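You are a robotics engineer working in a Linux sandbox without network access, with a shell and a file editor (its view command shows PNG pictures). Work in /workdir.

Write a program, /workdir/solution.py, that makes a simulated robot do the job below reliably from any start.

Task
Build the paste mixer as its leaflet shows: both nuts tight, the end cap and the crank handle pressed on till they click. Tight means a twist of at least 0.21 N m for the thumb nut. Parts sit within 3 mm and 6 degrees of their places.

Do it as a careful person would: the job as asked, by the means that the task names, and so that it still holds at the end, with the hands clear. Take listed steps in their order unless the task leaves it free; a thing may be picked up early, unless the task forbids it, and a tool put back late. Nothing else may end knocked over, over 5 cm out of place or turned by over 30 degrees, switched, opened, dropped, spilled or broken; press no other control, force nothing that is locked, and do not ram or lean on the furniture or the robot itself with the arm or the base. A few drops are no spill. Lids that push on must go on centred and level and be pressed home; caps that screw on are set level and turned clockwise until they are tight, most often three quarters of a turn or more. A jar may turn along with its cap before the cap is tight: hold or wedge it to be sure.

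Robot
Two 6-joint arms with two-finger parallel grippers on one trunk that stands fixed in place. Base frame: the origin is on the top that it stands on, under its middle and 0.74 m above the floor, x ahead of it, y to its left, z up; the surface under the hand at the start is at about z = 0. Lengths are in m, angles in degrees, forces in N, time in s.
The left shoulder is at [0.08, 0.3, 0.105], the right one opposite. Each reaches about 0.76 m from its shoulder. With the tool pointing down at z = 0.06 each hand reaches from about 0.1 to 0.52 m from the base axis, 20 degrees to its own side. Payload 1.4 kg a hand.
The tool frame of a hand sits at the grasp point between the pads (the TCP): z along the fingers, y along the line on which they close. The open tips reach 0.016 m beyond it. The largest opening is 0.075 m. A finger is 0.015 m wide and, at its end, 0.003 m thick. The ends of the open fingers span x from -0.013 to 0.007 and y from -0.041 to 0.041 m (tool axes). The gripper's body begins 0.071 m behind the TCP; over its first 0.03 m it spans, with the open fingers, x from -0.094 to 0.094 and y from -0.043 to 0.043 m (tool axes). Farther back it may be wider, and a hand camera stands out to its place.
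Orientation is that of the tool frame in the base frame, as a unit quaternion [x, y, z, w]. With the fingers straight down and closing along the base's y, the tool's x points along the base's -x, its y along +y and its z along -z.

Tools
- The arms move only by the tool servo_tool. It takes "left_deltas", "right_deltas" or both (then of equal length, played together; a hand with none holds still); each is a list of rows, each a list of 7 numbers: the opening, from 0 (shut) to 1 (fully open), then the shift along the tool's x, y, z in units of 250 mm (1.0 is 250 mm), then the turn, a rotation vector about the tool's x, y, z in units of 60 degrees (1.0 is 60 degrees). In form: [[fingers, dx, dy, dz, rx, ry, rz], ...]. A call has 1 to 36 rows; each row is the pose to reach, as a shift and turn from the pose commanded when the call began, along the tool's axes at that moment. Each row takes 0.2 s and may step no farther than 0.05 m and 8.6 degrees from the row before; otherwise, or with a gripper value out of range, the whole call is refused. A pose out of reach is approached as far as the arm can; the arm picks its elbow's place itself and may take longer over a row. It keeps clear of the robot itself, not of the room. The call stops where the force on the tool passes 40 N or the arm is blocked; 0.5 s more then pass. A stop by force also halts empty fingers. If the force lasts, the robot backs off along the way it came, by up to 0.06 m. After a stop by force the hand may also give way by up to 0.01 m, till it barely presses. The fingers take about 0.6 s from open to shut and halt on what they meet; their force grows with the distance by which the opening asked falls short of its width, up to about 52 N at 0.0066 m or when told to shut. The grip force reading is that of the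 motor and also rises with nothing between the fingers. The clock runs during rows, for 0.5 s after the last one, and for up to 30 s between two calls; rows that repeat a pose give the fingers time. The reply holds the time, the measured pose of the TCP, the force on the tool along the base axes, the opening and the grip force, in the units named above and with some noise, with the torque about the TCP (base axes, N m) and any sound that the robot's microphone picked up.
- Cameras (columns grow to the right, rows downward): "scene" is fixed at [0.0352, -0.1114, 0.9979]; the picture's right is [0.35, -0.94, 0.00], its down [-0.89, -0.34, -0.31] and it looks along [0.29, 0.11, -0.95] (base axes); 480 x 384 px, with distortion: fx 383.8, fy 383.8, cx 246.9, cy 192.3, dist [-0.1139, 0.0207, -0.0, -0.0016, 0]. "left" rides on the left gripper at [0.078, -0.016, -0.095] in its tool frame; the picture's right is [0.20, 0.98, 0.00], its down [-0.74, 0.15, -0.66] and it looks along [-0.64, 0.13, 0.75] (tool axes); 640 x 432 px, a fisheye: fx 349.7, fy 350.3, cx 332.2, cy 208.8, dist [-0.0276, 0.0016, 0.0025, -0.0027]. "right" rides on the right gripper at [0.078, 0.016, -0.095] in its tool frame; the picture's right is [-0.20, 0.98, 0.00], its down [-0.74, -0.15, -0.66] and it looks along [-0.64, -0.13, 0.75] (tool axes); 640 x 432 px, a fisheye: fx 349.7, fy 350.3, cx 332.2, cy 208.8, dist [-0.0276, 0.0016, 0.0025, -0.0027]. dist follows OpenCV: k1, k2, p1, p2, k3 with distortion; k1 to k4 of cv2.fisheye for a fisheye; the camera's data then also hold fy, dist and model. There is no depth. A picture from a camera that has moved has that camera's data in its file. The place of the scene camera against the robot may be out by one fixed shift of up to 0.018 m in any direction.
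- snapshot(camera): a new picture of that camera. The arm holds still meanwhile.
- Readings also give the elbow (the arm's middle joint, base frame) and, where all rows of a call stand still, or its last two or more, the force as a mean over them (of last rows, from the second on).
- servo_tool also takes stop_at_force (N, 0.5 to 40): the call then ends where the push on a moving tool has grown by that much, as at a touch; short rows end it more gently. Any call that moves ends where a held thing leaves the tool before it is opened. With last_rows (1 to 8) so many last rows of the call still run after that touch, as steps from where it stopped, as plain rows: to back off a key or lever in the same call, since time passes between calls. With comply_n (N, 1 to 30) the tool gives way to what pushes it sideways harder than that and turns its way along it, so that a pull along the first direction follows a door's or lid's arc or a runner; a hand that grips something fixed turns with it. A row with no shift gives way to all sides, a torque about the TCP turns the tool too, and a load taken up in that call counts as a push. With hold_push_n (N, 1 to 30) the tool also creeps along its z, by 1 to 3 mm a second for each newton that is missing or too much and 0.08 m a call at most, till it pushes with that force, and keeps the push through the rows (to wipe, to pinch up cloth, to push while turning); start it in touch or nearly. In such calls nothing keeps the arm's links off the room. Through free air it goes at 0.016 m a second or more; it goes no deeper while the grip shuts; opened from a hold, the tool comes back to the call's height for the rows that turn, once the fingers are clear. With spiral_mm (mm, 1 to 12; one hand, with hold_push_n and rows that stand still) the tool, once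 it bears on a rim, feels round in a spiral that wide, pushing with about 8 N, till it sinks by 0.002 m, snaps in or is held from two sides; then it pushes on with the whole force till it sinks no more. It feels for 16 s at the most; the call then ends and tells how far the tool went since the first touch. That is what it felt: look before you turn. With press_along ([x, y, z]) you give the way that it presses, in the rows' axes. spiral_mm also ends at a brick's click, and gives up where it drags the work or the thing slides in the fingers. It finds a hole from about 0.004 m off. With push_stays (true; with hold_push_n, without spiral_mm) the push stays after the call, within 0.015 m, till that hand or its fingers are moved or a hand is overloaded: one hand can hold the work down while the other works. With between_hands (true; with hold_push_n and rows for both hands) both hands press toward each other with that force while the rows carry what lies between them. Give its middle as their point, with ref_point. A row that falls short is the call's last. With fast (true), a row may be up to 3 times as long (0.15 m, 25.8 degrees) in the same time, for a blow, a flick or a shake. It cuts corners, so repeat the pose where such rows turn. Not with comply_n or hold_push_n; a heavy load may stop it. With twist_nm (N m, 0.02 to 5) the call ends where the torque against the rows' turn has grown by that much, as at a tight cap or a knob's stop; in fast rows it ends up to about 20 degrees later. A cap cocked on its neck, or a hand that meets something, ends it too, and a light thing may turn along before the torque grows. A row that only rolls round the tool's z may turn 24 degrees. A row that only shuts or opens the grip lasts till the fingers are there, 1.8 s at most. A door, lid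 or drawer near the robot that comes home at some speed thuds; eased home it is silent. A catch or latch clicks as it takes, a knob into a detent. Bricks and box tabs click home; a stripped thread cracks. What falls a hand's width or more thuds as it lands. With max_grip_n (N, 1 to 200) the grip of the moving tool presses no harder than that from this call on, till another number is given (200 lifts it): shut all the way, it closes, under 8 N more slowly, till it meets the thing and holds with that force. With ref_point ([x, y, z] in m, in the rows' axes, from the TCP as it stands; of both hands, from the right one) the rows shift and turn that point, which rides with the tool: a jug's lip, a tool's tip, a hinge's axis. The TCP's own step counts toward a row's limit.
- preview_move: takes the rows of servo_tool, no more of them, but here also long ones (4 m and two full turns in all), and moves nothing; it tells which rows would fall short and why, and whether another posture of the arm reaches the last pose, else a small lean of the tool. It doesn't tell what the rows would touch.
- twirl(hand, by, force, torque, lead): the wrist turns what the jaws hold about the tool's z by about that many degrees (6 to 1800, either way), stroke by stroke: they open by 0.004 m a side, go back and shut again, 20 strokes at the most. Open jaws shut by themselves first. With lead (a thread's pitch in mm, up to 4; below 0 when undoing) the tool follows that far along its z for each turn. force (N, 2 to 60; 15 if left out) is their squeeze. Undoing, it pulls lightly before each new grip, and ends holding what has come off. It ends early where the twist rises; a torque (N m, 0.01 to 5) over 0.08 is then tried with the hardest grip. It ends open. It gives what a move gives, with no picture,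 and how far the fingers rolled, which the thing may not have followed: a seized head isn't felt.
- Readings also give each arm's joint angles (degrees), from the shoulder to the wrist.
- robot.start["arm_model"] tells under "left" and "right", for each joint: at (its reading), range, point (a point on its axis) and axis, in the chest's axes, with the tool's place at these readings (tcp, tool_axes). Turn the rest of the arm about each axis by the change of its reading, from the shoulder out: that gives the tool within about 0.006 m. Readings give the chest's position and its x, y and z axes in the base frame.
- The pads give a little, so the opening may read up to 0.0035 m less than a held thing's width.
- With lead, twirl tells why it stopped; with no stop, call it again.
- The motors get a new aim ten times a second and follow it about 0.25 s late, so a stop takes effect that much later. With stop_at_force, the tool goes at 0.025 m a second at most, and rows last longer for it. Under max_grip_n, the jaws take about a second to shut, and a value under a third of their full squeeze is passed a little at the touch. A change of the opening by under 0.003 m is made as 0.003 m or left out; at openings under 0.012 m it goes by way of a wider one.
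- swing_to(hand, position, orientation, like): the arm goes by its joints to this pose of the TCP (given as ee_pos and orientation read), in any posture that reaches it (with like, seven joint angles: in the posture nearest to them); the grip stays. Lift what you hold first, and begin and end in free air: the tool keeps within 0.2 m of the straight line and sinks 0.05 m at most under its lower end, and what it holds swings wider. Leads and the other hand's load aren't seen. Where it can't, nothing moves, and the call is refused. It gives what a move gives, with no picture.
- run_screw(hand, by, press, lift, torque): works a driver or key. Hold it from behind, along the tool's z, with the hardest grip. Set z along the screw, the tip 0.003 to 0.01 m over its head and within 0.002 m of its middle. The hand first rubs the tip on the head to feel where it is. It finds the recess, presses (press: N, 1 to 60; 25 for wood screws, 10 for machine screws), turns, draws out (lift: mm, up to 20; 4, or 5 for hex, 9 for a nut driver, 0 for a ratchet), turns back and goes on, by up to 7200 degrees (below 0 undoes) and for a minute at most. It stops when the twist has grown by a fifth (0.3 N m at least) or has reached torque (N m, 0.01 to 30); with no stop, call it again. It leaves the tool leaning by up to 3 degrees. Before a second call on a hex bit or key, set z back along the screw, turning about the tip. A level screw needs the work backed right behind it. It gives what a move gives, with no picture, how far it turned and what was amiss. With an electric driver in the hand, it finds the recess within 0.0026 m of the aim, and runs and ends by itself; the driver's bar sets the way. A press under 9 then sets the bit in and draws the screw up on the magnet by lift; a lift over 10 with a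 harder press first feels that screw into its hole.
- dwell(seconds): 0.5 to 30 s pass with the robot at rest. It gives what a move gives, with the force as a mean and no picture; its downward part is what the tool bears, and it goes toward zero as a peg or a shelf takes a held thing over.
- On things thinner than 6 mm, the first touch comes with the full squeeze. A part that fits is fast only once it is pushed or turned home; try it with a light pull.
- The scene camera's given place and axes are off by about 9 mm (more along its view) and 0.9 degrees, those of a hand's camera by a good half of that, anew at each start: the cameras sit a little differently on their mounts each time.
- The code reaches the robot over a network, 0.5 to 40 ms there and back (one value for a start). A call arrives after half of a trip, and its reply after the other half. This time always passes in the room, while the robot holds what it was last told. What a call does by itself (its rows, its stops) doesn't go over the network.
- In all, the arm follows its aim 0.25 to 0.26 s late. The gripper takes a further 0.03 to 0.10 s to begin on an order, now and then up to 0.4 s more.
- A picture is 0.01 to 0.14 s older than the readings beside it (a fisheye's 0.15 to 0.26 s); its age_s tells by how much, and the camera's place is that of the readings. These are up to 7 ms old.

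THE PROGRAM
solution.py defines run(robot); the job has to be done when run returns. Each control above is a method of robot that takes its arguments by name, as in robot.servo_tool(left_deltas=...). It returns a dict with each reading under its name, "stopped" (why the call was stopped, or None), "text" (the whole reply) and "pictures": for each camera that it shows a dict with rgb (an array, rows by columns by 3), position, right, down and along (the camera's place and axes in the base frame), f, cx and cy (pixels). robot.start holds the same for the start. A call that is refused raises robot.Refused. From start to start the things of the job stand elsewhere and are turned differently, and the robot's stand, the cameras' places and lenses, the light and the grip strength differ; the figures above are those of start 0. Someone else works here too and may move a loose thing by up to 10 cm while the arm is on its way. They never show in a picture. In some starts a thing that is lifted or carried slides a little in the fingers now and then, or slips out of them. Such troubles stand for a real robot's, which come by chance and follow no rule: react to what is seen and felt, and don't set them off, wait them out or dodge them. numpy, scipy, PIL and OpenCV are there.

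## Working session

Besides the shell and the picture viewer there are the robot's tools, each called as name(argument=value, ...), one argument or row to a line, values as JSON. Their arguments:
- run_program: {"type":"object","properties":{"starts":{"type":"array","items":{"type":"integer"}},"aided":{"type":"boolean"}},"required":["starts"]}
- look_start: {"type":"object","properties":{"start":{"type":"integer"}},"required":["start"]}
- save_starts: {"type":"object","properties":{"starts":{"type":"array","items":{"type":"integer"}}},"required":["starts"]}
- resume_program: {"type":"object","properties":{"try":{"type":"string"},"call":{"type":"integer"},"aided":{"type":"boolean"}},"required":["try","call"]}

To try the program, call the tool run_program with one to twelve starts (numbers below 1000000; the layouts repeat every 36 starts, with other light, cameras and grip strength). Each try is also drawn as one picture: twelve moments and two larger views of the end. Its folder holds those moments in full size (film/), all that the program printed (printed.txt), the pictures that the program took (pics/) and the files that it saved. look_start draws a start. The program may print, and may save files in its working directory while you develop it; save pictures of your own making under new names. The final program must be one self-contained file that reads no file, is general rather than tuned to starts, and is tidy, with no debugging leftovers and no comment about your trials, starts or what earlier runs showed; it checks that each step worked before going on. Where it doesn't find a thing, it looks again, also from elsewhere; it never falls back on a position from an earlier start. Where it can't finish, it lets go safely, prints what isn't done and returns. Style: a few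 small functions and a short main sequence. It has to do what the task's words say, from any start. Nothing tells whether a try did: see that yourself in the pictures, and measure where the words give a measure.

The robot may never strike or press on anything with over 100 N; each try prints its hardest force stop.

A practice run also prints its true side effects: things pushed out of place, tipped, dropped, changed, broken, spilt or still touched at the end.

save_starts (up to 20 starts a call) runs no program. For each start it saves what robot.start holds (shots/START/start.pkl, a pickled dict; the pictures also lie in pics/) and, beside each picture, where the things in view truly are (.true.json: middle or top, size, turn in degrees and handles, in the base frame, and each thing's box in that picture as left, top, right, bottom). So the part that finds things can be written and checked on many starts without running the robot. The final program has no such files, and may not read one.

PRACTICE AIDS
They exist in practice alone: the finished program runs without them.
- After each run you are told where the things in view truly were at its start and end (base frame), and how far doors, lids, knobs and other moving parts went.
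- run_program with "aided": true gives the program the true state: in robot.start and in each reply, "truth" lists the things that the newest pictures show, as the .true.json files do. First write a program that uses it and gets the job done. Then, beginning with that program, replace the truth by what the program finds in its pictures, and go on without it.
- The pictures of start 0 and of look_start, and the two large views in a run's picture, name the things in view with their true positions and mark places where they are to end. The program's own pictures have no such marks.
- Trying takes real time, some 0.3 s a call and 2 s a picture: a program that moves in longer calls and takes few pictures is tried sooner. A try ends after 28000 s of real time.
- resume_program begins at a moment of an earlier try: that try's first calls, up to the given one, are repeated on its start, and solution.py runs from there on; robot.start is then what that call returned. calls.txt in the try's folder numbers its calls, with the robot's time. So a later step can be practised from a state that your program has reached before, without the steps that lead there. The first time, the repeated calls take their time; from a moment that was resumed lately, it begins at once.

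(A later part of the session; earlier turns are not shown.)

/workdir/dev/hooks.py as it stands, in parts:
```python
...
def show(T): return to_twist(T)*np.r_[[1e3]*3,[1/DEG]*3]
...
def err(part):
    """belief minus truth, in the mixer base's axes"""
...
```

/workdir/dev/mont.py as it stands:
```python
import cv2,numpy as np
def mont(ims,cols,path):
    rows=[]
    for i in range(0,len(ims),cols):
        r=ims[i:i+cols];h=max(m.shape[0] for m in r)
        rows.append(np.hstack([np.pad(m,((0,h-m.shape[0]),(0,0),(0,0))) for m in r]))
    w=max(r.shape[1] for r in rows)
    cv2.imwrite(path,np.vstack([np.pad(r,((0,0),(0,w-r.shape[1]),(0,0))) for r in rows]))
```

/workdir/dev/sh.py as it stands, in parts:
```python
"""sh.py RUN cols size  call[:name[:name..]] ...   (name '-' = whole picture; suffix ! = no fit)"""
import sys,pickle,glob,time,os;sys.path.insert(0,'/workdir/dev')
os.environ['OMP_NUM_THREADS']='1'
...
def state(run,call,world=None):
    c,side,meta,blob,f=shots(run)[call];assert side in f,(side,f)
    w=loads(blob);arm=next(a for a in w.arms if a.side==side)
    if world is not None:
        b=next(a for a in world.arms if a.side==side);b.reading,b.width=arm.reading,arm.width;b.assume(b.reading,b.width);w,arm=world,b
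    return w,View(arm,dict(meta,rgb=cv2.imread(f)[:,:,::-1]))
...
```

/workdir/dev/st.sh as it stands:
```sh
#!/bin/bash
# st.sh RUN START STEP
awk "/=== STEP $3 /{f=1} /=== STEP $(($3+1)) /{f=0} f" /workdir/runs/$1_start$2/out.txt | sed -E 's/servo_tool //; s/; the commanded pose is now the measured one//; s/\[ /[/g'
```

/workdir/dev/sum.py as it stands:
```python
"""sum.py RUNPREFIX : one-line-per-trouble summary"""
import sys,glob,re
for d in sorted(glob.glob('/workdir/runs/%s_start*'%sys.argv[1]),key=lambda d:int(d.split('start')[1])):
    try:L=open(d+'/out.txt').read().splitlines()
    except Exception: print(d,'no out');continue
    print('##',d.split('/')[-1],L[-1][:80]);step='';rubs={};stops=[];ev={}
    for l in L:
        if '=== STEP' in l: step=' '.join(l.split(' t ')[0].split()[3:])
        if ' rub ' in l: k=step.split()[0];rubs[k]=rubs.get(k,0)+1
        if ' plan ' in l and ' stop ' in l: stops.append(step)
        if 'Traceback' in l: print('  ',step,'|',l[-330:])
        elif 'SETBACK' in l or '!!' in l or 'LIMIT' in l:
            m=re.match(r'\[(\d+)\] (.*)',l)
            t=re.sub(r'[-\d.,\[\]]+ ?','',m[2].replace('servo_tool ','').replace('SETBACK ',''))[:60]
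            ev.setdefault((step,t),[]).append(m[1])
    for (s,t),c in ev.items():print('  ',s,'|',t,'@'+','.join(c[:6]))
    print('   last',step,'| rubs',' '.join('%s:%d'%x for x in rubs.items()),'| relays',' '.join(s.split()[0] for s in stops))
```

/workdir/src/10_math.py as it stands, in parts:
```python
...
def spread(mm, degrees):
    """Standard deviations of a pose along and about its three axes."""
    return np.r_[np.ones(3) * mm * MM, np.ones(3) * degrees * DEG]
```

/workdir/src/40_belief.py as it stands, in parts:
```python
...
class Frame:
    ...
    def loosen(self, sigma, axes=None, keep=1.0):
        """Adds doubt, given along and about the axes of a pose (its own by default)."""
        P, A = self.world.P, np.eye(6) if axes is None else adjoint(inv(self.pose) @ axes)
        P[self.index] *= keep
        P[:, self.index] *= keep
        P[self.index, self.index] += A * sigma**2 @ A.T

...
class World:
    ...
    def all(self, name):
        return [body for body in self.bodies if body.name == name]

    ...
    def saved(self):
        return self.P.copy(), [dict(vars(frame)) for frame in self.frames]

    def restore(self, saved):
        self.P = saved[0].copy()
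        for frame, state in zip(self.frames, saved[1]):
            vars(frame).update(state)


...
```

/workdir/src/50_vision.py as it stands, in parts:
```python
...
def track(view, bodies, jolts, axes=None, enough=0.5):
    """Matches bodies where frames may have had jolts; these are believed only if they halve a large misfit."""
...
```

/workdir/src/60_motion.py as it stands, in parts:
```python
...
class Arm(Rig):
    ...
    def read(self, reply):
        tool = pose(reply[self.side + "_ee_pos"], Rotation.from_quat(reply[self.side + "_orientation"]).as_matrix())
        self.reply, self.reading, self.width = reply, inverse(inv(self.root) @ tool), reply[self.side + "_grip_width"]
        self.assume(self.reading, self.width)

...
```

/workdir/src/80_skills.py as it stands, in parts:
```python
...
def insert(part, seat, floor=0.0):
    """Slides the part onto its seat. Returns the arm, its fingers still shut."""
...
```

run_program(
  starts=[361,398,399,401,403,404,406,407,408,410,411,412],
  aided=true,
)

```text
start 361: the program ran to its end; ended at 1274 s after 1130 calls; force stops 0; side effects: none; picture: runs/052_start361/film.png
truly, at the start (base frame, m): mixer base middle [0.408, -0.035, 0.066], turned -94.0 degrees; mixer bowl middle [0.15, 0.13, 0.024], turned 169.0 degrees; gear deck middle [0.349, 0.304, 0.013], turned 92.0 degrees; gear cover middle [0.49, 0.273, 0.015], turned -87.0 degrees; long sleeve middle [0.33, 0.16, 0.028], turned -4.0 degrees; short sleeve middle [0.35, -0.227, 0.015], turned -129.0 degrees; beater middle [0.344, -0.362, 0.013], turned -13.0 degrees; small gear middle [0.114, -0.105, 0.01], turned -144.0 degrees; long sleeve middle [0.146, -0.018, 0.028], turned 58.0 degrees; short sleeve middle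 [0.132, 0.031, 0.015], turned 174.0 degrees; beater middle [0.233, -0.097, 0.013], turned 53.0 degrees; small gear middle [0.195, -0.335, 0.01], turned -32.0 degrees; bush middle [0.238, -0.135, 0.004], turned -49.0 degrees; drive gear middle [0.609, -0.253, 0.035], turned -23.0 degrees; crank arm middle [0.29, -0.492, 0.015], turned 36.0 degrees; thumb nut middle [0.239, -0.234, 0.007], turned 72.0 degrees
truly, at the end (base frame, m): mixer base middle [0.408, -0.035, 0.066], turned -94.0 degrees; mixer bowl middle [0.408, -0.034, 0.04], turned 135.0 degrees; gear deck middle [0.409, -0.035, 0.085], turned -94.0 degrees; gear cover middle [0.408, -0.035, 0.11], turned -94.0 degrees; long sleeve middle [0.417, 0.069, 0.044], turned 7.0 degrees; short sleeve middle [0.4, -0.139, 0.093], turned -73.0 degrees; beater middle [0.407, -0.053, 0.064], turned 71.0 degrees; small gear middle [0.408, -0.053, 0.095], turned -109.0 degrees; long sleeve middle [0.4, -0.139, 0.044], turned 23.0 degrees; short sleeve middle [0.416, 0.069, 0.093], turned -130.0 degrees; beater middle [0.409, -0.017, 0.064], turned 56.0 degrees; small gear middle [0.409, -0.017, 0.095], turned 146.0 degrees; drive gear middle [0.404, -0.097, 0.121], turned -3.0 degrees; crank arm middle [0.402, -0.12, 0.148], turned -93.0 degrees; thumb nut middle [0.4, -0.138, 0.12], turned 106.0 degrees; thumb nut middle [0.416, 0.069, 0.12], turned -90.0 degrees
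Setback: the small gear cannot reach its place in this grip
The paste mixer is built.

start 398: the program ran to its end; ended at 1400 s after 1229 calls; force stops 0; side effects: none; picture: runs/052_start398/film.png
truly, at the start (base frame, m): mixer base middle [0.305, 0.13, 0.066], turned -90.0 degrees; mixer bowl middle [0.183, 0.349, 0.024], turned -96.0 degrees; gear deck middle [0.339, 0.414, 0.025], turned -87.0 degrees; gear cover middle [0.421, 0.419, 0.015], turned -87.0 degrees; long sleeve middle [0.121, 0.129, 0.028], turned -154.0 degrees; short sleeve middle [0.221, 0.446, 0.015], turned -25.0 degrees; beater middle [0.43, 0.162, 0.013], turned 128.0 degrees; small gear middle [0.346, -0.179, 0.01], turned 94.0 degrees; long sleeve middle [0.405, 0.245, 0.028], turned -35.0 degrees; short sleeve middle [0.16, 0.177, 0.015], turned 91.0 degrees; beater middle [0.439, 0.006, 0.013], turned -170.0 degrees; small gear middle [0.376, -0.32, 0.01], turned 131.0 degrees; bush middle [0.538, -0.142, 0.004], turned 5.0 degrees; crank arm middle [0.116, -0.053, 0.015], turned -149.0 degrees; thumb nut middle [0.33, -0.122, 0.007], turned -102.0 degrees; thumb nut middle [0.17, 0.039, 0.007], turned -28.0 degrees
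truly, at the end (base frame, m): mixer base middle [0.305, 0.13, 0.066], turned -90.0 degrees; mixer bowl middle [0.305, 0.13, 0.04], turned -107.0 degrees; gear deck middle [0.305, 0.13, 0.085], turned -90.0 degrees; gear cover middle [0.305, 0.13, 0.11], turned -90.0 degrees; long sleeve middle [0.305, 0.026, 0.044], turned 145.0 degrees; short sleeve middle [0.304, 0.026, 0.093], turned -98.0 degrees; small gear middle [0.305, 0.112, 0.095], turned 98.0 degrees; drive gear middle [0.305, 0.068, 0.121], turned -88.0 degrees; crank arm middle [0.306, 0.045, 0.148], turned -88.0 degrees; thumb nut middle [0.305, 0.026, 0.12], turned -109.0 degrees; thumb nut middle [0.305, 0.234, 0.12], turned -177.0 degrees; crank handle middle [0.307, 0.021, 0.156], turned 106.0 degrees; end cap middle [0.305, 0.066, 0.153], turned -85.0 degrees; column middle [0.215, -0.435, 0.024], turned -90.0 degrees; dome middle [0.315, -0.455, 0.029], turned -90.0 degrees; boiler middle [0.22, -0.54, 0.033], turned -90.0 degrees
Setback: stopped in row 5 (left hand): the held thing left the tool; the commanded pose is now the measured one
The paste mixer is built.

start 399: the program ran to its end; ended at 1267 s after 1114 calls; force stops 0; side effects: none; picture: runs/052_start399/film.png
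truly, at the start (base frame, m): mixer base middle [0.355, -0.02, 0.066], turned -90.0 degrees; mixer bowl middle [0.215, 0.219, 0.024], turned 142.0 degrees; gear deck middle [0.376, 0.323, 0.025], turned 90.0 degrees; gear cover middle [0.477, 0.25, 0.015], turned -90.0 degrees; long sleeve middle [0.546, 0.292, 0.028], turned 55.0 degrees; short sleeve middle [0.37, -0.215, 0.015], turned 132.0 degrees; beater middle [0.499, 0.077, 0.013], turned -163.0 degrees; small gear middle [0.482, 0.009, 0.01], turned -174.0 degrees; long sleeve middle [0.341, 0.153, 0.028], turned -86.0 degrees; short sleeve middle [0.225, -0.071, 0.015], turned 43.0 degrees; beater middle [0.156, -0.063, 0.013], turned -120.0 degrees; small gear middle [0.446, -0.382, 0.01], turned -111.0 degrees; bush middle [0.414, -0.316, 0.004], turned 102.0 degrees; drive gear middle [0.194, -0.251, 0.035], turned -89.0 degrees; crank arm middle [0.49, -0.135, 0.015], turned 15.0 degrees; thumb nut middle [0.197, 0.061, 0.007], turned -19.0 degrees
truly, at the end (base frame, m): mixer base middle [0.355, -0.02, 0.066], turned -90.0 degrees; mixer bowl middle [0.354, -0.021, 0.04], turned 82.0 degrees; gear deck middle [0.355, -0.021, 0.085], turned -90.0 degrees; gear cover middle [0.355, -0.02, 0.11], turned -90.0 degrees; long sleeve middle [0.355, -0.124, 0.044], turned -6.0 degrees; short sleeve middle [0.354, -0.124, 0.093], turned -153.0 degrees; bush middle [0.355, -0.081, 0.082], turned 102.0 degrees; drive gear middle [0.355, -0.081, 0.12], turned -89.0 degrees; crank arm middle [0.356, -0.103, 0.148], turned -89.0 degrees; thumb nut middle [0.355, 0.084, 0.12], turned -43.0 degrees; thumb nut middle [0.355, -0.124, 0.12], turned -104.0 degrees; crank handle middle [0.357, -0.127, 0.158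], turned -150.0 degrees; end cap middle [0.355, -0.082, 0.153], turned 129.0 degrees; column middle [0.265, -0.585, 0.024], turned -90.0 degrees; plate rest middle [0.435, 0.25, 0.006], turned -90.0 degrees; beater block middle [0.465, -0.255, 0.03], turned -90.0 degrees
The paste mixer is built.

start 401: the program ran to its end; ended at 1359 s after 1214 calls; force stops 0; side effects: none; picture: runs/052_start401/film.png
truly, at the start (base frame, m): mixer base middle [0.355, -0.07, 0.066], turned -90.0 degrees; mixer bowl middle [0.158, 0.135, 0.024], turned 8.0 degrees; gear deck middle [0.396, 0.192, 0.025], turned -94.0 degrees; gear cover middle [0.477, 0.187, 0.015], turned -94.0 degrees; long sleeve middle [0.261, 0.127, 0.028], turned -134.0 degrees; short sleeve middle [0.345, -0.308, 0.015], turned -58.0 degrees; beater middle [0.59, -0.409, 0.013], turned 111.0 degrees; small gear middle [0.252, -0.254, 0.01], turned 169.0 degrees; long sleeve middle [0.22, -0.135, 0.028], turned -21.0 degrees; short sleeve middle [0.48, -0.008, 0.015], turned -121.0 degrees; beater middle [0.134, -0.437, 0.013], turned 81.0 degrees; small gear middle [0.205, -0.338, 0.01], turned -157.0 degrees; drive gear middle [0.408, -0.417, 0.035], turned -11.0 degrees; crank arm middle [0.074, -0.165, 0.015], turned -5.0 degrees; thumb nut middle [0.464, -0.187, 0.007], turned 19.0 degrees; crank handle middle [0.516, -0.078, 0.011], turned -38.0 degrees
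truly, at the end (base frame, m): mixer base middle [0.355, -0.07, 0.066], turned -90.0 degrees; mixer bowl middle [0.355, -0.07, 0.04], turned -23.0 degrees; gear deck middle [0.355, -0.07, 0.085], turned -90.0 degrees; gear cover middle [0.355, -0.071, 0.11], turned -90.0 degrees; long sleeve middle [0.355, 0.034, 0.044], turned -135.0 degrees; short sleeve middle [0.355, -0.174, 0.093], turned 31.0 degrees; beater middle [0.355, -0.051, 0.064], turned 119.0 degrees; small gear middle [0.355, -0.088, 0.095], turned -47.0 degrees; long sleeve middle [0.355, -0.174, 0.044], turned -7.0 degrees; short sleeve middle [0.355, 0.034, 0.093], turned -122.0 degrees; beater middle [0.356, -0.088, 0.064], turned 135.0 degrees; small gear middle [0.355, -0.05, 0.095], turned 30.0 degrees; drive gear middle [0.355, -0.132, 0.121], turned 94.0 degrees; crank arm middle [0.357, -0.155, 0.148], turned -86.0 degrees; thumb nut middle [0.355, -0.174, 0.12], turned -35.0 degrees; thumb nut middle [0.355, 0.034, 0.12], turned 30.0 degrees
Setback: the small gear cannot reach its place in this grip
The paste mixer is built.

start 403: the program ran to its end; ended at 1317 s after 1142 calls; force stops 0; side effects: none; picture: runs/052_start403/film.png
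truly, at the start (base frame, m): mixer base middle [0.346, -0.016, 0.066], turned -92.0 degrees; mixer bowl middle [0.227, 0.202, 0.024], turned 170.0 degrees; gear deck middle [0.399, 0.319, 0.024], turned 97.0 degrees; gear cover middle [0.476, 0.268, 0.015], turned -90.0 degrees; long sleeve middle [0.236, 0.09, 0.028], turned 42.0 degrees; short sleeve middle [0.153, -0.152, 0.015], turned 147.0 degrees; beater middle [0.338, -0.186, 0.013], turned 77.0 degrees; long sleeve middle [0.246, -0.019, 0.028], turned -147.0 degrees; short sleeve middle [0.416, 0.148, 0.015], turned 178.0 degrees; beater middle [0.278, -0.237, 0.013], turned -109.0 degrees; small gear middle [0.477, 0.021, 0.01], turned 132.0 degrees; bush middle [0.21, 0.034, 0.004], turned 146.0 degrees; drive gear middle [0.429, -0.486, 0.035], turned -113.0 degrees; crank arm middle [0.346, -0.308, 0.015], turned 54.0 degrees; thumb nut middle [0.21, -0.084, 0.007], turned 111.0 degrees; thumb nut middle [0.493, -0.072, 0.007], turned 77.0 degrees
truly, at the end (base frame, m): mixer base middle [0.346, -0.016, 0.066], turned -92.0 degrees; mixer bowl middle [0.346, -0.016, 0.04], turned 169.0 degrees; gear deck middle [0.346, -0.015, 0.085], turned -92.0 degrees; gear cover middle [0.346, -0.016, 0.11], turned -92.0 degrees; short sleeve middle [0.343, -0.12, 0.093], turned 115.0 degrees; beater middle [0.347, 0.003, 0.064], turned 117.0 degrees; small gear middle [0.348, 0.003, 0.095], turned -63.0 degrees; long sleeve middle [0.343, -0.12, 0.044], turned -148.0 degrees; beater middle [0.345, -0.034, 0.064], turned -105.0 degrees; small gear middle [0.345, -0.034, 0.095], turned 163.0 degrees; drive gear middle [0.344, -0.078, 0.121], turned -91.0 degrees; crank arm middle [0.344, -0.1, 0.148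], turned -91.0 degrees; thumb nut middle [0.343, -0.12, 0.12], turned 74.0 degrees; thumb nut middle [0.349, 0.088, 0.12], turned 53.0 degrees; crank handle middle [0.344, -0.124, 0.156], turned -95.0 degrees; end cap middle [0.344, -0.079, 0.153], turned -167.0 degrees
The paste mixer is built.

start 404: the program ran to its end; ended at 1240 s after 1113 calls; force stops 0; side effects: none; picture: runs/052_start404/film.png
truly, at the start (base frame, m): mixer base middle [0.355, 0.03, 0.066], turned -90.0 degrees; mixer bowl middle [0.224, 0.305, 0.024], turned 85.0 degrees; gear deck middle [0.39, 0.315, 0.025], turned -93.0 degrees; gear cover middle [0.471, 0.31, 0.015], turned -93.0 degrees; long sleeve middle [0.46, 0.154, 0.028], turned -96.0 degrees; beater middle [0.372, -0.212, 0.013], turned 158.0 degrees; small gear middle [0.329, -0.364, 0.01], turned 64.0 degrees; short sleeve middle [0.362, -0.298, 0.015], turned 57.0 degrees; beater middle [0.117, -0.129, 0.013], turned 93.0 degrees; small gear middle [0.561, -0.223, 0.01], turned 59.0 degrees; bush middle [0.223, 0.199, 0.004], turned -11.0 degrees; drive gear middle [0.214, -0.406, 0.035], turned -122.0 degrees; thumb nut middle [0.496, -0.005, 0.007], turned -20.0 degrees; thumb nut middle [0.099, -0.076, 0.007], turned 81.0 degrees; crank handle middle [0.227, -0.292, 0.011], turned -26.0 degrees; end cap middle [0.408, -0.132, 0.007], turned -12.0 degrees
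truly, at the end (base frame, m): mixer base middle [0.355, 0.03, 0.066], turned -90.0 degrees; mixer bowl middle [0.355, 0.031, 0.04], turned -35.0 degrees; gear deck middle [0.355, 0.03, 0.085], turned -90.0 degrees; gear cover middle [0.355, 0.03, 0.11], turned -90.0 degrees; long sleeve middle [0.355, 0.134, 0.044], turned -95.0 degrees; short sleeve middle [0.355, 0.134, 0.093], turned -10.0 degrees; beater middle [0.356, 0.049, 0.064], turned 30.0 degrees; small gear middle [0.356, 0.049, 0.095], turned 119.0 degrees; long sleeve middle [0.355, -0.074, 0.044], turned 10.0 degrees; short sleeve middle [0.354, -0.074, 0.093], turned 147.0 degrees; small gear middle [0.356, 0.012, 0.095], turned 45.0 degrees; bush middle [0.356, -0.031, 0.082], turned -25.0 degrees; drive gear middle [0.355, -0.032, 0.121], turned -88.0 degrees; crank arm middle [0.356, -0.055, 0.148], turned -88.0 degrees; thumb nut middle [0.355, 0.134, 0.12], turned -12.0 degrees; thumb nut middle [0.355, -0.074, 0.12], turned 85.0 degrees
The paste mixer is built.

start 406: the program ran to its end; ended at 1341 s after 1172 calls; force stops 0; side effects: none; picture: runs/052_start406/film.png
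truly, at the start (base frame, m): mixer base middle [0.348, -0.193, 0.066], turned 89.0 degrees; mixer bowl middle [0.162, 0.143, 0.024], turned -72.0 degrees; gear deck middle [0.418, 0.215, 0.025], turned -90.0 degrees; gear cover middle [0.5, 0.214, 0.015], turned -90.0 degrees; long sleeve middle [0.483, -0.172, 0.028], turned -163.0 degrees; short sleeve middle [0.228, -0.201, 0.015], turned -37.0 degrees; beater middle [0.375, -0.421, 0.013], turned 113.0 degrees; small gear middle [0.307, -0.506, 0.01], turned -88.0 degrees; long sleeve middle [0.326, 0.11, 0.028], turned -31.0 degrees; short sleeve middle [0.17, 0.034, 0.015], turned -158.0 degrees; beater middle [0.214, -0.441, 0.013], turned -117.0 degrees; small gear middle [0.302, -0.431, 0.01], turned 175.0 degrees; bush middle [0.346, 0.069, 0.004], turned -81.0 degrees; drive gear middle [0.082, -0.062, 0.035], turned -103.0 degrees; crank arm middle [0.547, -0.383, 0.015], turned 147.0 degrees; thumb nut middle [0.357, -0.002, 0.007], turned 66.0 degrees
truly, at the end (base frame, m): mixer base middle [0.348, -0.193, 0.066], turned 89.0 degrees; mixer bowl middle [0.348, -0.194, 0.04], turned -118.0 degrees; gear deck middle [0.348, -0.194, 0.085], turned -91.0 degrees; gear cover middle [0.348, -0.194, 0.11], turned -91.0 degrees; long sleeve middle [0.351, -0.089, 0.044], turned -163.0 degrees; short sleeve middle [0.35, -0.09, 0.093], turned -23.0 degrees; beater middle [0.348, -0.176, 0.064], turned 29.0 degrees; small gear middle [0.349, -0.176, 0.095], turned 29.0 degrees; long sleeve middle [0.346, -0.297, 0.044], turned -63.0 degrees; short sleeve middle [0.345, -0.297, 0.093], turned 82.0 degrees; beater middle [0.348, -0.212, 0.064], turned 101.0 degrees; small gear middle [0.348, -0.212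, 0.095], turned -76.0 degrees; drive gear middle [0.346, -0.256, 0.121], turned -90.0 degrees; crank arm middle [0.346, -0.278, 0.148], turned -90.0 degrees; thumb nut middle [0.35, -0.089, 0.12], turned 43.0 degrees; thumb nut middle [0.346, -0.297, 0.12], turned 81.0 degrees
The paste mixer is built.

start 407: the program ran to its end; ended at 1545 s after 1332 calls; force stops 0; side effects: none; picture: runs/052_start407/film.png
truly, at the start (base frame, m): mixer base middle [0.31, 0.037, 0.066], turned 91.0 degrees; mixer bowl middle [0.202, 0.34, 0.024], turned 48.0 degrees; gear deck middle [0.414, 0.304, 0.025], turned -91.0 degrees; gear cover middle [0.496, 0.303, 0.015], turned -91.0 degrees; long sleeve middle [0.285, 0.222, 0.028], turned 124.0 degrees; short sleeve middle [0.163, -0.038, 0.015], turned -132.0 degrees; beater middle [0.329, -0.194, 0.013], turned 76.0 degrees; small gear middle [0.137, -0.161, 0.01], turned -16.0 degrees; long sleeve middle [0.419, -0.03, 0.028], turned -11.0 degrees; short sleeve middle [0.143, 0.104, 0.015], turned -26.0 degrees; beater middle [0.465, 0.124, 0.013], turned 9.0 degrees; small gear middle [0.384, -0.314, 0.01], turned -168.0 degrees; bush middle [0.305, -0.344, 0.004], turned 101.0 degrees; drive gear middle [0.251, -0.263, 0.035], turned 178.0 degrees; crank arm middle [0.545, -0.198, 0.015], turned -174.0 degrees; thumb nut middle [0.32, -0.14, 0.007], turned 0.0 degrees
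truly, at the end (base frame, m): mixer base middle [0.31, 0.037, 0.066], turned 91.0 degrees; mixer bowl middle [0.31, 0.037, 0.04], turned 36.0 degrees; gear deck middle [0.311, 0.038, 0.085], turned -89.0 degrees; gear cover middle [0.311, 0.037, 0.11], turned -89.0 degrees; long sleeve middle [0.309, 0.141, 0.044], turned 169.0 degrees; short sleeve middle [0.312, -0.067, 0.093], turned -131.0 degrees; beater middle [0.311, 0.019, 0.064], turned 76.0 degrees; small gear middle [0.311, 0.019, 0.095], turned -13.0 degrees; long sleeve middle [0.312, -0.066, 0.044], turned 5.0 degrees; short sleeve middle [0.309, 0.141, 0.093], turned 79.0 degrees; beater middle [0.31, 0.056, 0.064], turned 91.0 degrees; small gear middle [0.31, 0.056, 0.095], turned -89.0 degrees; drive gear middle [0.312, -0.025, 0.121], turned -89.0 degrees; crank arm middle [0.313, -0.048, 0.148], turned -89.0 degrees; thumb nut middle [0.309, 0.141, 0.12], turned -39.0 degrees; thumb nut middle [0.312, -0.067, 0.12], turned -140.0 degrees
Setback: the bush was not where it had been seen
Setback: the crank was not where it had been seen
Setback: the handle does not go down
The paste mixer is built.

start 408: the program ran to its end; ended at 1300 s after 1160 calls; force stops 0; side effects: none; picture: runs/052_start408/film.png
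truly, at the start (base frame, m): mixer base middle [0.361, 0.081, 0.066], turned -92.0 degrees; mixer bowl middle [0.204, 0.352, 0.024], turned 0.0 degrees; gear deck middle [0.41, 0.376, 0.025], turned -86.0 degrees; gear cover middle [0.491, 0.383, 0.015], turned -86.0 degrees; long sleeve middle [0.139, -0.039, 0.028], turned 21.0 degrees; short sleeve middle [0.345, 0.378, 0.015], turned -15.0 degrees; beater middle [0.486, 0.094, 0.013], turned 137.0 degrees; small gear middle [0.363, -0.162, 0.01], turned 58.0 degrees; long sleeve middle [0.205, 0.201, 0.028], turned -160.0 degrees; short sleeve middle [0.291, -0.151, 0.015], turned 104.0 degrees; beater middle [0.261, -0.093, 0.013], turned 95.0 degrees; small gear middle [0.168, 0.117, 0.01], turned -77.0 degrees; bush middle [0.075, -0.007, 0.004], turned 63.0 degrees; drive gear middle [0.216, -0.251, 0.035], turned 61.0 degrees; crank arm middle [0.491, -0.041, 0.015], turned -11.0 degrees; thumb nut middle [0.246, 0.069, 0.007], turned 22.0 degrees
truly, at the end (base frame, m): mixer base middle [0.361, 0.081, 0.066], turned -92.0 degrees; mixer bowl middle [0.361, 0.082, 0.04], turned -141.0 degrees; gear deck middle [0.361, 0.082, 0.085], turned -92.0 degrees; gear cover middle [0.361, 0.082, 0.11], turned -92.0 degrees; long sleeve middle [0.358, -0.023, 0.044], turned 79.0 degrees; drive gear middle [0.358, 0.02, 0.121], turned 180.0 degrees; crank arm middle [0.358, -0.003, 0.148], turned -90.0 degrees; thumb nut middle [0.364, 0.185, 0.12], turned 45.0 degrees; thumb nut middle [0.357, -0.023, 0.12], turned 86.0 degrees; crank handle middle [0.358, -0.027, 0.156], turned -163.0 degrees; end cap middle [0.358, 0.018, 0.153], turned -112.0 degrees; column middle [0.265, -0.485, 0.024], turned -90.0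 degrees; dome middle [0.365, -0.505, 0.029], turned -90.0 degrees; boiler middle [0.27, -0.59, 0.033], turned -90.0 degrees; plate rest middle [0.45, 0.379, 0.006], turned -86.0 degrees; swan neck middle [0.465, -0.53, 0.058], turned -90.0 degrees
Setback: the nut was not where it had been seen
The paste mixer is built.

start 410: the program ran to its end; ended at 1219 s after 1099 calls; force stops 0; side effects: none; picture: runs/052_start410/film.png
truly, at the start (base frame, m): mixer base middle [0.298, 0.102, 0.066], turned -84.0 degrees; mixer bowl middle [0.236, 0.437, 0.024], turned 71.0 degrees; gear deck middle [0.397, 0.435, 0.025], turned -91.0 degrees; gear cover middle [0.479, 0.434, 0.015], turned -91.0 degrees; long sleeve middle [0.188, 0.171, 0.028], turned -163.0 degrees; short sleeve middle [0.233, 0.287, 0.015], turned 38.0 degrees; beater middle [0.429, -0.212, 0.013], turned -115.0 degrees; small gear middle [0.202, -0.089, 0.01], turned 31.0 degrees; long sleeve middle [0.18, 0.019, 0.028], turned -131.0 degrees; short sleeve middle [0.43, 0.178, 0.015], turned 36.0 degrees; beater middle [0.441, -0.031, 0.013], turned 104.0 degrees; small gear middle [0.363, -0.335, 0.01], turned 49.0 degrees; bush middle [0.221, -0.219, 0.004], turned -101.0 degrees; drive gear middle [0.089, -0.143, 0.035], turned -36.0 degrees; crank arm middle [0.462, 0.244, 0.015], turned -81.0 degrees; thumb nut middle [0.098, 0.051, 0.007], turned 67.0 degrees
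truly, at the end (base frame, m): mixer base middle [0.298, 0.102, 0.066], turned -84.0 degrees; mixer bowl middle [0.297, 0.102, 0.04], turned 19.0 degrees; gear deck middle [0.298, 0.102, 0.085], turned -84.0 degrees; gear cover middle [0.298, 0.102, 0.11], turned -84.0 degrees; drive gear middle [0.304, 0.041, 0.12], turned 9.0 degrees; crank arm middle [0.308, 0.019, 0.148], turned -81.0 degrees; thumb nut middle [0.287, 0.206, 0.12], turned 80.0 degrees; thumb nut middle [0.308, -0.001, 0.12], turned -86.0 degrees; crank handle middle [0.311, -0.005, 0.157], turned 172.0 degrees; end cap middle [0.304, 0.04, 0.153], turned 122.0 degrees; column middle [0.265, -0.435, 0.024], turned -90.0 degrees; boiler middle [0.27, -0.54, 0.033], turned -90.0 degrees; dome middle [0.365, -0.455, 0.029], turned -90.0 degrees; plate rest middle [0.437, 0.435, 0.006], turned -91.0 degrees; petal basket middle [0.375, -0.55, 0.025], turned -90.0 degrees; swan neck middle [0.465, -0.48, 0.058], turned -90.0 degrees
The paste mixer is built.

start 411: the program ran to its end; ended at 1333 s after 1217 calls; force stops 0; side effects: none; picture: runs/052_start411/film.png
truly, at the start (base frame, m): mixer base middle [0.358, 0.134, 0.066], turned -85.0 degrees; mixer bowl middle [0.203, 0.421, 0.024], turned 174.0 degrees; gear deck middle [0.411, 0.423, 0.025], turned -86.0 degrees; gear cover middle [0.492, 0.429, 0.015], turned -86.0 degrees; long sleeve middle [0.22, 0.166, 0.028], turned -180.0 degrees; short sleeve middle [0.171, 0.06, 0.015], turned -91.0 degrees; beater middle [0.505, 0.19, 0.013], turned -73.0 degrees; small gear middle [0.059, -0.144, 0.01], turned -94.0 degrees; long sleeve middle [0.47, 0.075, 0.028], turned -24.0 degrees; short sleeve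 middle [0.261, -0.174, 0.015], turned -41.0 degrees; beater middle [0.292, -0.047, 0.013], turned 80.0 degrees; small gear middle [0.125, -0.06, 0.01], turned -90.0 degrees; bush middle [0.135, 0.0, 0.004], turned 62.0 degrees; drive gear middle [0.233, 0.087, 0.035], turned 26.0 degrees; crank arm middle [0.533, -0.152, 0.015], turned 99.0 degrees; thumb nut middle [0.252, -0.241, 0.007], turned 75.0 degrees
truly, at the end (base frame, m): mixer base middle [0.358, 0.134, 0.066], turned -85.0 degrees; mixer bowl middle [0.359, 0.134, 0.04], turned 27.0 degrees; gear deck middle [0.358, 0.134, 0.085], turned -85.0 degrees; gear cover middle [0.358, 0.135, 0.11], turned -85.0 degrees; drive gear middle [0.363, 0.073, 0.12], turned 6.0 degrees; crank arm middle [0.365, 0.052, 0.148], turned -85.0 degrees; thumb nut middle [0.349, 0.238, 0.12], turned 103.0 degrees; thumb nut middle [0.367, 0.03, 0.12], turned -65.0 degrees; crank handle middle [0.368, 0.028, 0.158], turned -67.0 degrees; end cap middle [0.363, 0.073, 0.153], turned -103.0 degrees; column middle [0.265, -0.435, 0.024], turned -90.0 degrees; boiler middle [0.27, -0.54, 0.033], turned -90.0 degrees; dome middle [0.365, -0.455, 0.029], turned -90.0 degrees; petal basket middle [0.375, -0.55, 0.025], turned -90.0 degrees; plate rest middle [0.45, 0.426, 0.006], turned -86.0 degrees; swan neck middle [0.465, -0.48, 0.058], turned -90.0 degrees
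Setback: the crank was not where it had been seen
Setback: the cap cannot reach its place in this grip
The paste mixer is built.

start 412: the program ran to its end; ended at 1224 s after 1090 calls; force stops 0; side effects: none; picture: runs/052_start412/film.png
truly, at the start (base frame, m): mixer base middle [0.355, 0.03, 0.066], turned -90.0 degrees; mixer bowl middle [0.285, 0.323, 0.024], turned -90.0 degrees; gear deck middle [0.414, 0.329, 0.025], turned -93.0 degrees; gear cover middle [0.495, 0.324, 0.015], turned -93.0 degrees; long sleeve middle [0.247, -0.116, 0.028], turned -106.0 degrees; short sleeve middle [0.102, -0.13, 0.015], turned -139.0 degrees; beater middle [0.478, -0.007, 0.013], turned 35.0 degrees; small gear middle [0.314, -0.208, 0.01], turned 20.0 degrees; long sleeve middle [0.255, -0.044, 0.028], turned 47.0 degrees; short sleeve middle [0.223, 0.152, 0.015], turned -127.0 degrees; beater middle [0.425, -0.314, 0.013], turned 107.0 degrees; small gear middle [0.319, -0.304, 0.01], turned 26.0 degrees; bush middle [0.379, -0.214, 0.004], turned -141.0 degrees; drive gear middle [0.409, -0.391, 0.035], turned 56.0 degrees; crank arm middle [0.201, -0.276, 0.015], turned 175.0 degrees; thumb nut middle [0.484, 0.125, 0.007], turned -15.0 degrees
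truly, at the end (base frame, m): mixer base middle [0.355, 0.03, 0.066], turned -90.0 degrees; mixer bowl middle [0.355, 0.029, 0.04], turned 163.0 degrees; gear deck middle [0.355, 0.031, 0.085], turned -90.0 degrees; gear cover middle [0.355, 0.03, 0.11], turned -90.0 degrees; long sleeve middle [0.355, -0.074, 0.044], turned -91.0 degrees; short sleeve middle [0.355, -0.074, 0.093], turned -65.0 degrees; drive gear middle [0.355, -0.032, 0.121], turned 92.0 degrees; crank arm middle [0.356, -0.054, 0.148], turned -88.0 degrees; thumb nut middle [0.355, 0.134, 0.12], turned -22.0 degrees; thumb nut middle [0.355, -0.074, 0.12], turned 117.0 degrees; crank handle middle [0.356, -0.078, 0.156], turned -162.0 degrees; end cap middle [0.355, -0.033, 0.153], turned 51.0 degrees; column middle [0.265, -0.535, 0.024], turned -90.0 degrees; dome middle [0.365, -0.555, 0.029], turned -90.0 degrees; plate rest middle [0.453, 0.327, 0.006], turned -93.0 degrees; boiler middle [0.27, -0.64, 0.033], turned -90.0 degrees
The paste mixer is built.
```

```bash
cd /workdir; python3 dev/sum.py 052 | grep -v "heard''" | cut -c1-200; grep -h "TILTS end" runs/052_*/out.txt | cut -c1-250; grep -h " aim " runs/052_*/out.txt | tr '\n' ' '; dev/st.sh 052 407 17 | grep -v " rub " | cut -c1-200
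```

```text
## 052_start361 [1130] END t 1274 real 2045 cpu 79
   9 small gear | the small gear cannot reach its place in this grip @548
   last 19 bowl | rubs 0:5 12:2 15:5 | relays 
## 052_start398 [1229] END t 1400 real 2375 cpu 124
   13 nut | !! stopped in row (left hand): the held thing left the tool; @751
   13 nut | stopped in row (left hand): the held thing left the tool; th @751
   last 19 bowl | rubs 4:3 15:2 17:39 | relays 5 13 17
## 052_start399 [1114] END t 1267 real 2026 cpu 87
   last 19 bowl | rubs 1:12 9:2 | relays 6 15
## 052_start401 [1214] END t 1359 real 2116 cpu 98
   9 small gear | the small gear cannot reach its place in this grip @557
   13 nut | !! stopped in row (left hand): the held thing left the tool; @827
   last 19 bowl | rubs 6:1 | relays 5 15 15 17
## 052_start403 [1142] END t 1316 real 2133 cpu 92
   last 19 bowl | rubs 0:1 1:2 5:10 | relays 15 17
## 052_start404 [1113] END t 1240 real 1972 cpu 83
   13 nut | !! None ('left hand out of reachapproached as far as the arm @806
   14 nut | !! stopped in row (right hand): the held thing left the tool @905,907
   last 19 bowl | rubs 0:2 6:1 | relays 5
## 052_start406 [1172] END t 1341 real 2249 cpu 103
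   13 nut | !! stopped in row (right hand): the held thing left the tool @833,835
   13 nut | !! None ('right hand out of reachapproached as far as the ar @854
   last 19 bowl | rubs 5:1 17:10 | relays 3 5 6
## 052_start407 [1332] END t 1545 real 2661 cpu 115
   4 bush | the bush was not where it had been seen @355
   15 crank | the crank was not where it had been seen @974
   17 handle | the handle does not go down @1232
   last 19 bowl | rubs 1:1 4:3 6:19 15:2 17:60 | relays 6 16
## 052_start408 [1160] END t 1300 real 2165 cpu 94
   14 nut | the nut was not where it had been seen @835
   last 19 bowl | rubs 6:2 17:10 | relays 5 15
## 052_start410 [1099] END t 1219 real 1920 cpu 84
   last 19 bowl | rubs  | relays 5
## 052_start411 [1217] END t 1333 real 2129 cpu 103
   15 crank | the crank was not where it had been seen @946
   16 cap | the cap cannot reach its place in this grip @1039
   last 19 bowl | rubs 1:1 6:3 13:1 17:1 | relays 5 15 15
## 052_start412 [1090] END t 1224 real 1963 cpu 92
   last 19 bowl | rubs 6:1 9:1 | relays 5 15
[1130] TILTS end bowl [-1. -0.1 40. ] 0; drive gear [ 62.1 0.3 121. ] 3; crank [ 85.2 -0.1 148. ] 5;
[1229] TILTS end bowl [ 0. 0. 40.] 0; drive gear [ 62. 0. 121.] 3; crank [ 85. 1. 148.] 5; handle [109. 2. 156.] 5; cap [ 64. 0. 153.] 3;
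[1114] TILTS end bowl [ 1. -1. 40.] 0; drive gear [ 61. 0. 120.] 1; crank [ 83. 1. 148.] 3; handle [107. 2. 158.] 3; cap [ 62. 0. 153.] 1;
[1214] TILTS end bowl [ 0. 0. 40.] 0; drive gear [ 62. 0. 121.] 3; crank [ 85. 2. 148.] 5; handle [109. 3. 156.] 5;
[1142] TILTS end bowl [-0. 0. 40.] 0; drive gear [ 62. 0.2 121. ] 3; crank [ 84. 0.9 148. ] 5; handle [108. 1.8 156. ] 5; cap [ 63. 0.2 153. ] 3;
[1113] TILTS end bowl [-1. 0. 40.] 0; drive gear [ 62. 0. 121.] 3; crank [ 85. 1. 148.] 5; handle [109. 1. 156.] 5;
[1172] TILTS end bowl [ 1. 0. 40.] 0; drive gear [ 63. -0.9 121. ] 2; crank [ 85. -0.5 148. ] 5; handle [109. -0.1 156. ] 5; cap [ 64. -0.9 153. ] 2;
[1332] TILTS end bowl [ 0. 0. 40.] 0; drive gear [ 62. 0.9 121. ] 3; crank [ 85. 1.5 148. ] 5;
[1160] TILTS end bowl [-1. -0. 40.] 0; drive gear [ 61.1 -0.9 121. ] 3; crank [ 84.1 -0.1 148. ] 5; handle [108. 0.8 156. ] 5; cap [ 63.1 -0.8 153. ] 3;
[1099] TILTS end bowl [-0.1 -1. 40. ] 0; drive gear [ 61.3 -0.4 120. ] 2; crank [ 83.6 1.3 148. ] 4; handle [107.8 1.7 157. ] 4; cap [ 62.3 -0.5 153. ] 2;
[1217] TILTS end bowl [ 0.1 1. 40. ] 0; drive gear [ 61.2 -0.3 120. ] 0; crank [ 82.3 -0.2 148. ] 3; handle [106.5 0.7 158. ] 3; cap [ 61.2 -0.3 153. ] 0;
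[1090] TILTS end bowl [ 1. 0. 40.] 0; drive gear [ 62. 0. 121.] 3; crank [ 84. 1. 148.] 5; handle [108. 1. 156.] 5; cap [ 63. 0. 153.] 3;
[1028] aim [ 0.4 -0.6 -0.2] 1.00 [1085] aim [ 0.2 -0.2 0.3] 0.93 [1048] aim [0.1 0.4 0.3] 1.00 [1185] aim [-1.2 0.1 -2.1] 0.96 [1012] aim [-0.2 0.7 0. ] 0.98 [1070] aim [ 0. -0.5 0.3] 0.98 [1087] aim [-0.5 0. 0.5] 1.00 [1172] aim [-0.6 0.3 -1.1] 0.77 [1012] aim [-0.4 -0.8 0.2] 0.98 [1103] aim [-0.6 -0.8 -2.1] 0.75 [1010] aim [-0.7 -0.4 0.3] 1.00 [1073] aim [ 0.2 -0.1 0.5] 0.97 [1049] aim [-0.2 -0.3 0.2] 0.98 [1129] aim [-0.5 0.9 -1.8] 0.75 [1086] aim [-0.1 -0.2 0. ] 0.99 [1293] aim [-0.2 -0.9 -0.2] 0.73 [1038] aim [-0.5 -0.4 0.5] 1.00 [1120] aim [-0.6 -0.4 -2.3] 0.79 [998] aim [-0.5 0.4 -0.1] 1.00 [1057] aim [-1.3 1.2 -3. ] 0.93 [1115] aim [-0.3 0.2 0.3] 1.00 [1173] aim [-1. -0.1 -1.2] 0.80 [987] aim [-0.1 0.8 -0.1] 1.00 [1048] aim [-1. -0.7 -1.1] 0.81 [1103] === STEP 17 handle t 1295 real 2019 cpu 98
[1103] plan handle right cost 3.4 2 tilt 50 aside 0
[1107] seen 0.89
[1110] seen 0.98
[1117] gripped handle width 20.9 off [-0.5 0.6 -0.5] | -
[1120] held 0.99 [-0.9 -0.1 -1.3 -0. 0.4 -0.2] w 20.9 mixer 0.87 | -
[1124] held 0.91 [0.1 0.1 -0.3 -0.2 -1.2 -0.3] w 20.9 mixer 0.69 | -
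[1124] parent 0.47 [0.3 0.1 48.9 0.1 1.9 1.7] | err [0.7 1.6 0.8] tilt 4/5 dyaw 2
[1128] held 0.89 [0.1 0.1 -0.2 -0.1 -0. -0.1] w 20.9 mixer 0.67 | -
[1128] parent 0.66 [0.3 0. 48.9 0.1 1.9 2. ] | err [0.6 1.6 0.8] tilt 4/5 dyaw 3
[1131] lined up [-0.2 0.4 23. ]
[1132] sunk [1.6 0.5 20.5] skew [0. 0. 0.] [-1.2, 0.7, 2.6] | -
[1145] held 0.89 [0.1 0.1 -0.2 -0.1 -0.1 -0.1] w 20.9 mixer 0.54 | -
[1145] parent 0.00 [0.3 0. 48.9 0.1 1.9 2. ] | err [0.6 0.6 0.8] tilt 4/5 dyaw 3
[1151] sunk [1.4 0.5 20.7] skew [0. 0. 0.] [-0.9, 3.8, 2.3] | -
[1164] held 0.86 [0.1 0. -0.1 -0. -0. -0.1] w 20.8 mixer 0.64 | -
[1164] parent 0.44 [0.3 0. 48.9 0.1 1.9 2. ] | err [0.6 1.6 0.8] tilt 4/5 dyaw 3
[1169] sunk [2.8 1.7 21.1] skew [1.3 0.8 0. ] [0.5, 1.0, 2.3] | -
[1182] held 0.94 [0.1 0. -0.1 0.1 0.2 0.1] w 20.9 mixer 0.63 | -
[1182] parent 0.49 [0.3 -0. 48.9 0.1 1.9 2. ] | err [0.6 1.6 0.8] tilt 4/5 dyaw 5
[1188] sunk [0.6 -0.5 20.8] skew [-1.3 -0.8 0. ] [0.3, -0.1, 2.7] | -
[1201] held 0.89 [0. 0. -0.1 0. -0.1 -0.1] w 20.9 mixer 0.64 | -
[1201] parent 0.51 [0.3 -0. 48.9 0.1 1.9 1.8] | err [0.7 1.5 0.8] tilt 4/6 dyaw 4
[1205] sunk [3.9 3.6 21.1] skew [2.2 1.3 0. ] [-1.5, 0.4, 2.7] | -
[1218] held 0.98 [0.1 0. -0.1 0.1 -0.1 -0.1] w 20.9 mixer 0.63 | -
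[1218] parent 0.65 [0.2 -0.1 48.9 0.2 1.9 1.5] | err [0.6 1.4 0.8] tilt 4/5 dyaw 3
[1222] sunk [-1.3 -1.2 20.9] skew [-2.2 -1.3 0. ] [0.3, -0.3, 2.7] | -
[1232] SETBACK the handle does not go down
[1243] locate handle 0.99 (array([155.6, 173.4, 11.1]), True)
[1252] locate handle 0.97 (array([155.1, 173.4, 11.8]), True)
[1252] plan handle left cost 4.8 2 tilt 54 aside 0
[1256] seen 0.98
[1259] seen 0.95
[1264] gripped handle width 20.9 off [-0.4 -0.6 0.1] | err [0.3 -1.8 0.6] tilt 91/90
[1267] held 0.98 [0.2 0.2 -0.4 0.1 1. 0.2] w 20.9 mixer 0.89 | -
[1271] held 0.94 [0.2 -0.1 -0.1 -0. 0.6 0.2] w 20.9 mixer 1.00 | -
[1271] parent 0.59 [-0.1 -0.2 48.8 0.6 4.1 1.6] | err [0.9 2.2 -0.3] tilt 6/5 dyaw 4
[1276] held 0.98 [0.1 -0.1 -0.1 -0.1 0.4 0.2] w 20.9 mixer 1.00 | -
[1276] jolt crank 0.47 -> 0.91
[1276] jolt crank 0.91 -> 0.91
[1276] parent 0.91 [-1.1 0.7 48.9 1.4 3. -2.7] | err [-0.4 1.2 0.3] tilt 5/5 dyaw 0
[1280] lined up [-0.4 0.3 23.3]
[1285] sunk [1.8 1.7 1.3] skew [0. 0. 0.] [0.4, -1.2, 3.7] | -
[1289] crank 0.94 [61.7 1. 135.3 0.8 5.4 -0.6] | err [-0. 0.1 0.3] tilt 5/5 dyaw -1
[1289] FITTED handle 1.00 [-0.3 -0.3 1.4 0.3 -0.1 0. ] | -
[1289] press the handle right cost 0.9 tilt 15
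[1293] aim [-0.2 -0.9 -0.2] 0.73
[1297] press 3 [-1.5 -0.4 -0.4] [1.4, 2.8, 3.5] [(0.148, -89.0, 6)]
[1298] press 6 [-2. -0.8 -1.1] [-2.2, -1.6, 2.4] [(0.148, -89.0, 6)]
[1299] press 9 [-1.5 -1.8 -1.7] [0.4, 2.2, 7.8] [(0.148, -90.0, 7)]
[1300] press 12 [-1.6 -2.2 -2.2] [2.5, 3.8, 11.5] [(0.148, -90.0, 7)]
[1301] press 15 [-2.3 -2.3 -2.6] [1.2, 1.9, 11.2] [(0.148, -90.0, 7)]
[1302] press 18 [-3.8 -2.3 -3.4] [-0.4, -0.8, 12.5] [(0.148, -90.0, 8)]
[1303] !! None [('heard', 'snap')]
[1303] press 21 [-3.8 -2.7 -4.4] [-2.2, -1.1, 12.6] [(0.148, -90.0, 8)]
[1308] crank 0.83 [63.1 0.9 135.1 2.3 6.5 -2.3] | err [0.6 0. -0.4] tilt 7/7 dyaw -0
[1308] FITTED handle 0.89 [-0. -0.8 1.5 0.1 -0.2 0. ] | -
```

```bash
cd /workdir && cat > /tmp/t.py <<'E'
import sys; sys.path.insert(0,'/workdir/dev')
import sh
from sh import *
import re
sh.note=lambda *a:None
for d in sorted(glob.glob('/workdir/runs/05[12]_*')):
    txt=open(d+'/out.txt').read()
    if '=== STEP 17' not in txt: continue
    txt=txt[txt.index('=== STEP 17'):]
    row=[]
    for c,s0,y,dy in re.findall(r'\[(\d+)\] parent (\S+) \[.*?(\S+) ?\] \| err.*dyaw (\S+)',txt)[:3]:
        c=int(c)
        w,v=state(d,c); crank=w.all('crank')[0]; base=w.all('base')[0]
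        mixer=w.framework
        track(v,mixer,{mixer[0]: spread([2, 2, 0], [0, 0, 1]), v.arm.hand: spread([2, 2, 1], 0.6)})
        b=w.saved(); out=[]
        for sp in (spread([0.3,0.3,0],0.3),spread([0.3,0.3,0],[0.3,0.3,2.5]),spread([0.3,0.3,0],[1,1,2.5])):
            w.restore(b);crank.loosen(sp);s=track(v,[crank],{crank:spread([1.5, 1.5, 0.3], [2, 2, 4])})
            out.append('%.2f/%+.0f'%(s,show(crank.local)[5]-float(y)+float(dy)))
        row.append('%d: %s'%(c,' '.join(out)))
    print(d[-12:],' | '.join(row))
E
python3 /tmp/t.py
```

```text
051_start160 1032: 0.96/+0 0.96/+0 0.96/+0 | 1037: 0.97/-0 0.99/+0 0.97/-0
051_start357 1091: 0.55/-0 0.50/-0 0.55/-0 | 1096: 0.74/+0 0.74/-0 0.74/-0
051_start359 1069: 0.78/-2 0.78/-2 0.78/-2 | 1075: 0.79/-2 0.79/-1 0.81/-2
051_start361 1122: 0.63/-1 0.63/-1 0.63/-2 | 1129: 0.55/-1 0.66/-1 0.67/-3
051_start364 1027: 0.58/-1 0.58/-1 0.58/-1 | 1032: 0.46/-1 0.45/-1 0.49/-1 | 1047: 0.52/-1 0.53/+0 0.53/+0
051_start366 1054: 0.64/-1 0.51/-0 0.64/-1 | 1059: 0.61/+0 0.61/+0 0.61/+0
051_start369 998: 0.67/+1 0.70/+1 0.70/+1 | 1005: 0.54/+1 0.57/+0 0.57/+0
051_start373 1140: 0.87/-0 0.87/+0 0.87/-0 | 1146: 0.86/-0 0.86/+0 0.86/+0
051_start377 1095: 0.88/+0 0.88/+0 0.88/+0 | 1100: 0.95/+0 0.95/+0 0.95/+0
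051_start380 1095: 0.79/-0 0.77/+0 0.77/+0 | 1099: 0.78/-0 0.78/+0 0.78/+0
051_start382 1053: 0.56/+0 0.56/+0 0.60/+0 | 1057: 0.59/+0 0.67/+0 0.83/+0
051_start394 1110: 0.93/-0 0.93/+0 0.93/+0 | 1115: 0.94/+0 0.94/+0 0.94/+0
052_start361 1067: 0.79/-2 0.79/-2 0.79/-2 | 1072: 0.79/-2 0.75/-3 0.77/-3
052_start398 1106: 0.81/-0 0.81/+0 0.81/+0 | 1111: 0.79/-0 0.81/-0 0.81/-0 | 1127: 0.81/-0 0.81/+1 0.81/+0
052_start399 1049: 0.52/+1 0.56/-3 0.56/-5 | 1057: 0.62/+0 0.70/+2 0.68/+2
052_start401 1153: 0.79/+0 0.79/+0 0.79/+0 | 1158: 0.84/+1 0.84/+1 0.84/+1
052_start403 1081: 0.59/-1 0.56/-1 0.59/-1 | 1088: 0.49/-1 0.48/-1 0.48/-1
052_start404 1050: 0.79/+0 0.80/+0 0.80/-0 | 1055: 0.75/-0 0.74/+1 0.77/+0
052_start406 1088: 0.75/-0 0.75/+0 0.75/+0 | 1092: 0.66/+0 0.64/+0 0.66/+0 | 1113: 0.57/-1 0.63/+0 0.63/+0
052_start407 1124: 0.59/+2 0.53/+3 0.53/+3 | 1128: 0.55/+3 0.61/+3 0.61/+3 | 1145: 0.00/+3 0.38/+3 0.38/+3
052_start408 1081: 0.74/+0 0.74/+0 0.74/+0 | 1086: 0.74/-0 0.76/+1 0.76/+1 | 1106: 0.75/+1 0.85/+0 0.87/+0
052_start410 1039: 0.84/+1 0.84/+1 0.84/+1 | 1044: 0.81/+1 0.81/+2 0.81/+2
052_start411 1154: 0.60/+1 0.60/+1 0.62/+1 | 1159: 0.88/+1 0.88/+1 0.88/+1
052_start412 1023: 0.54/+1 0.52/+1 0.55/+1 | 1030: 0.89/+0 0.92/+0 0.89/+0
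```

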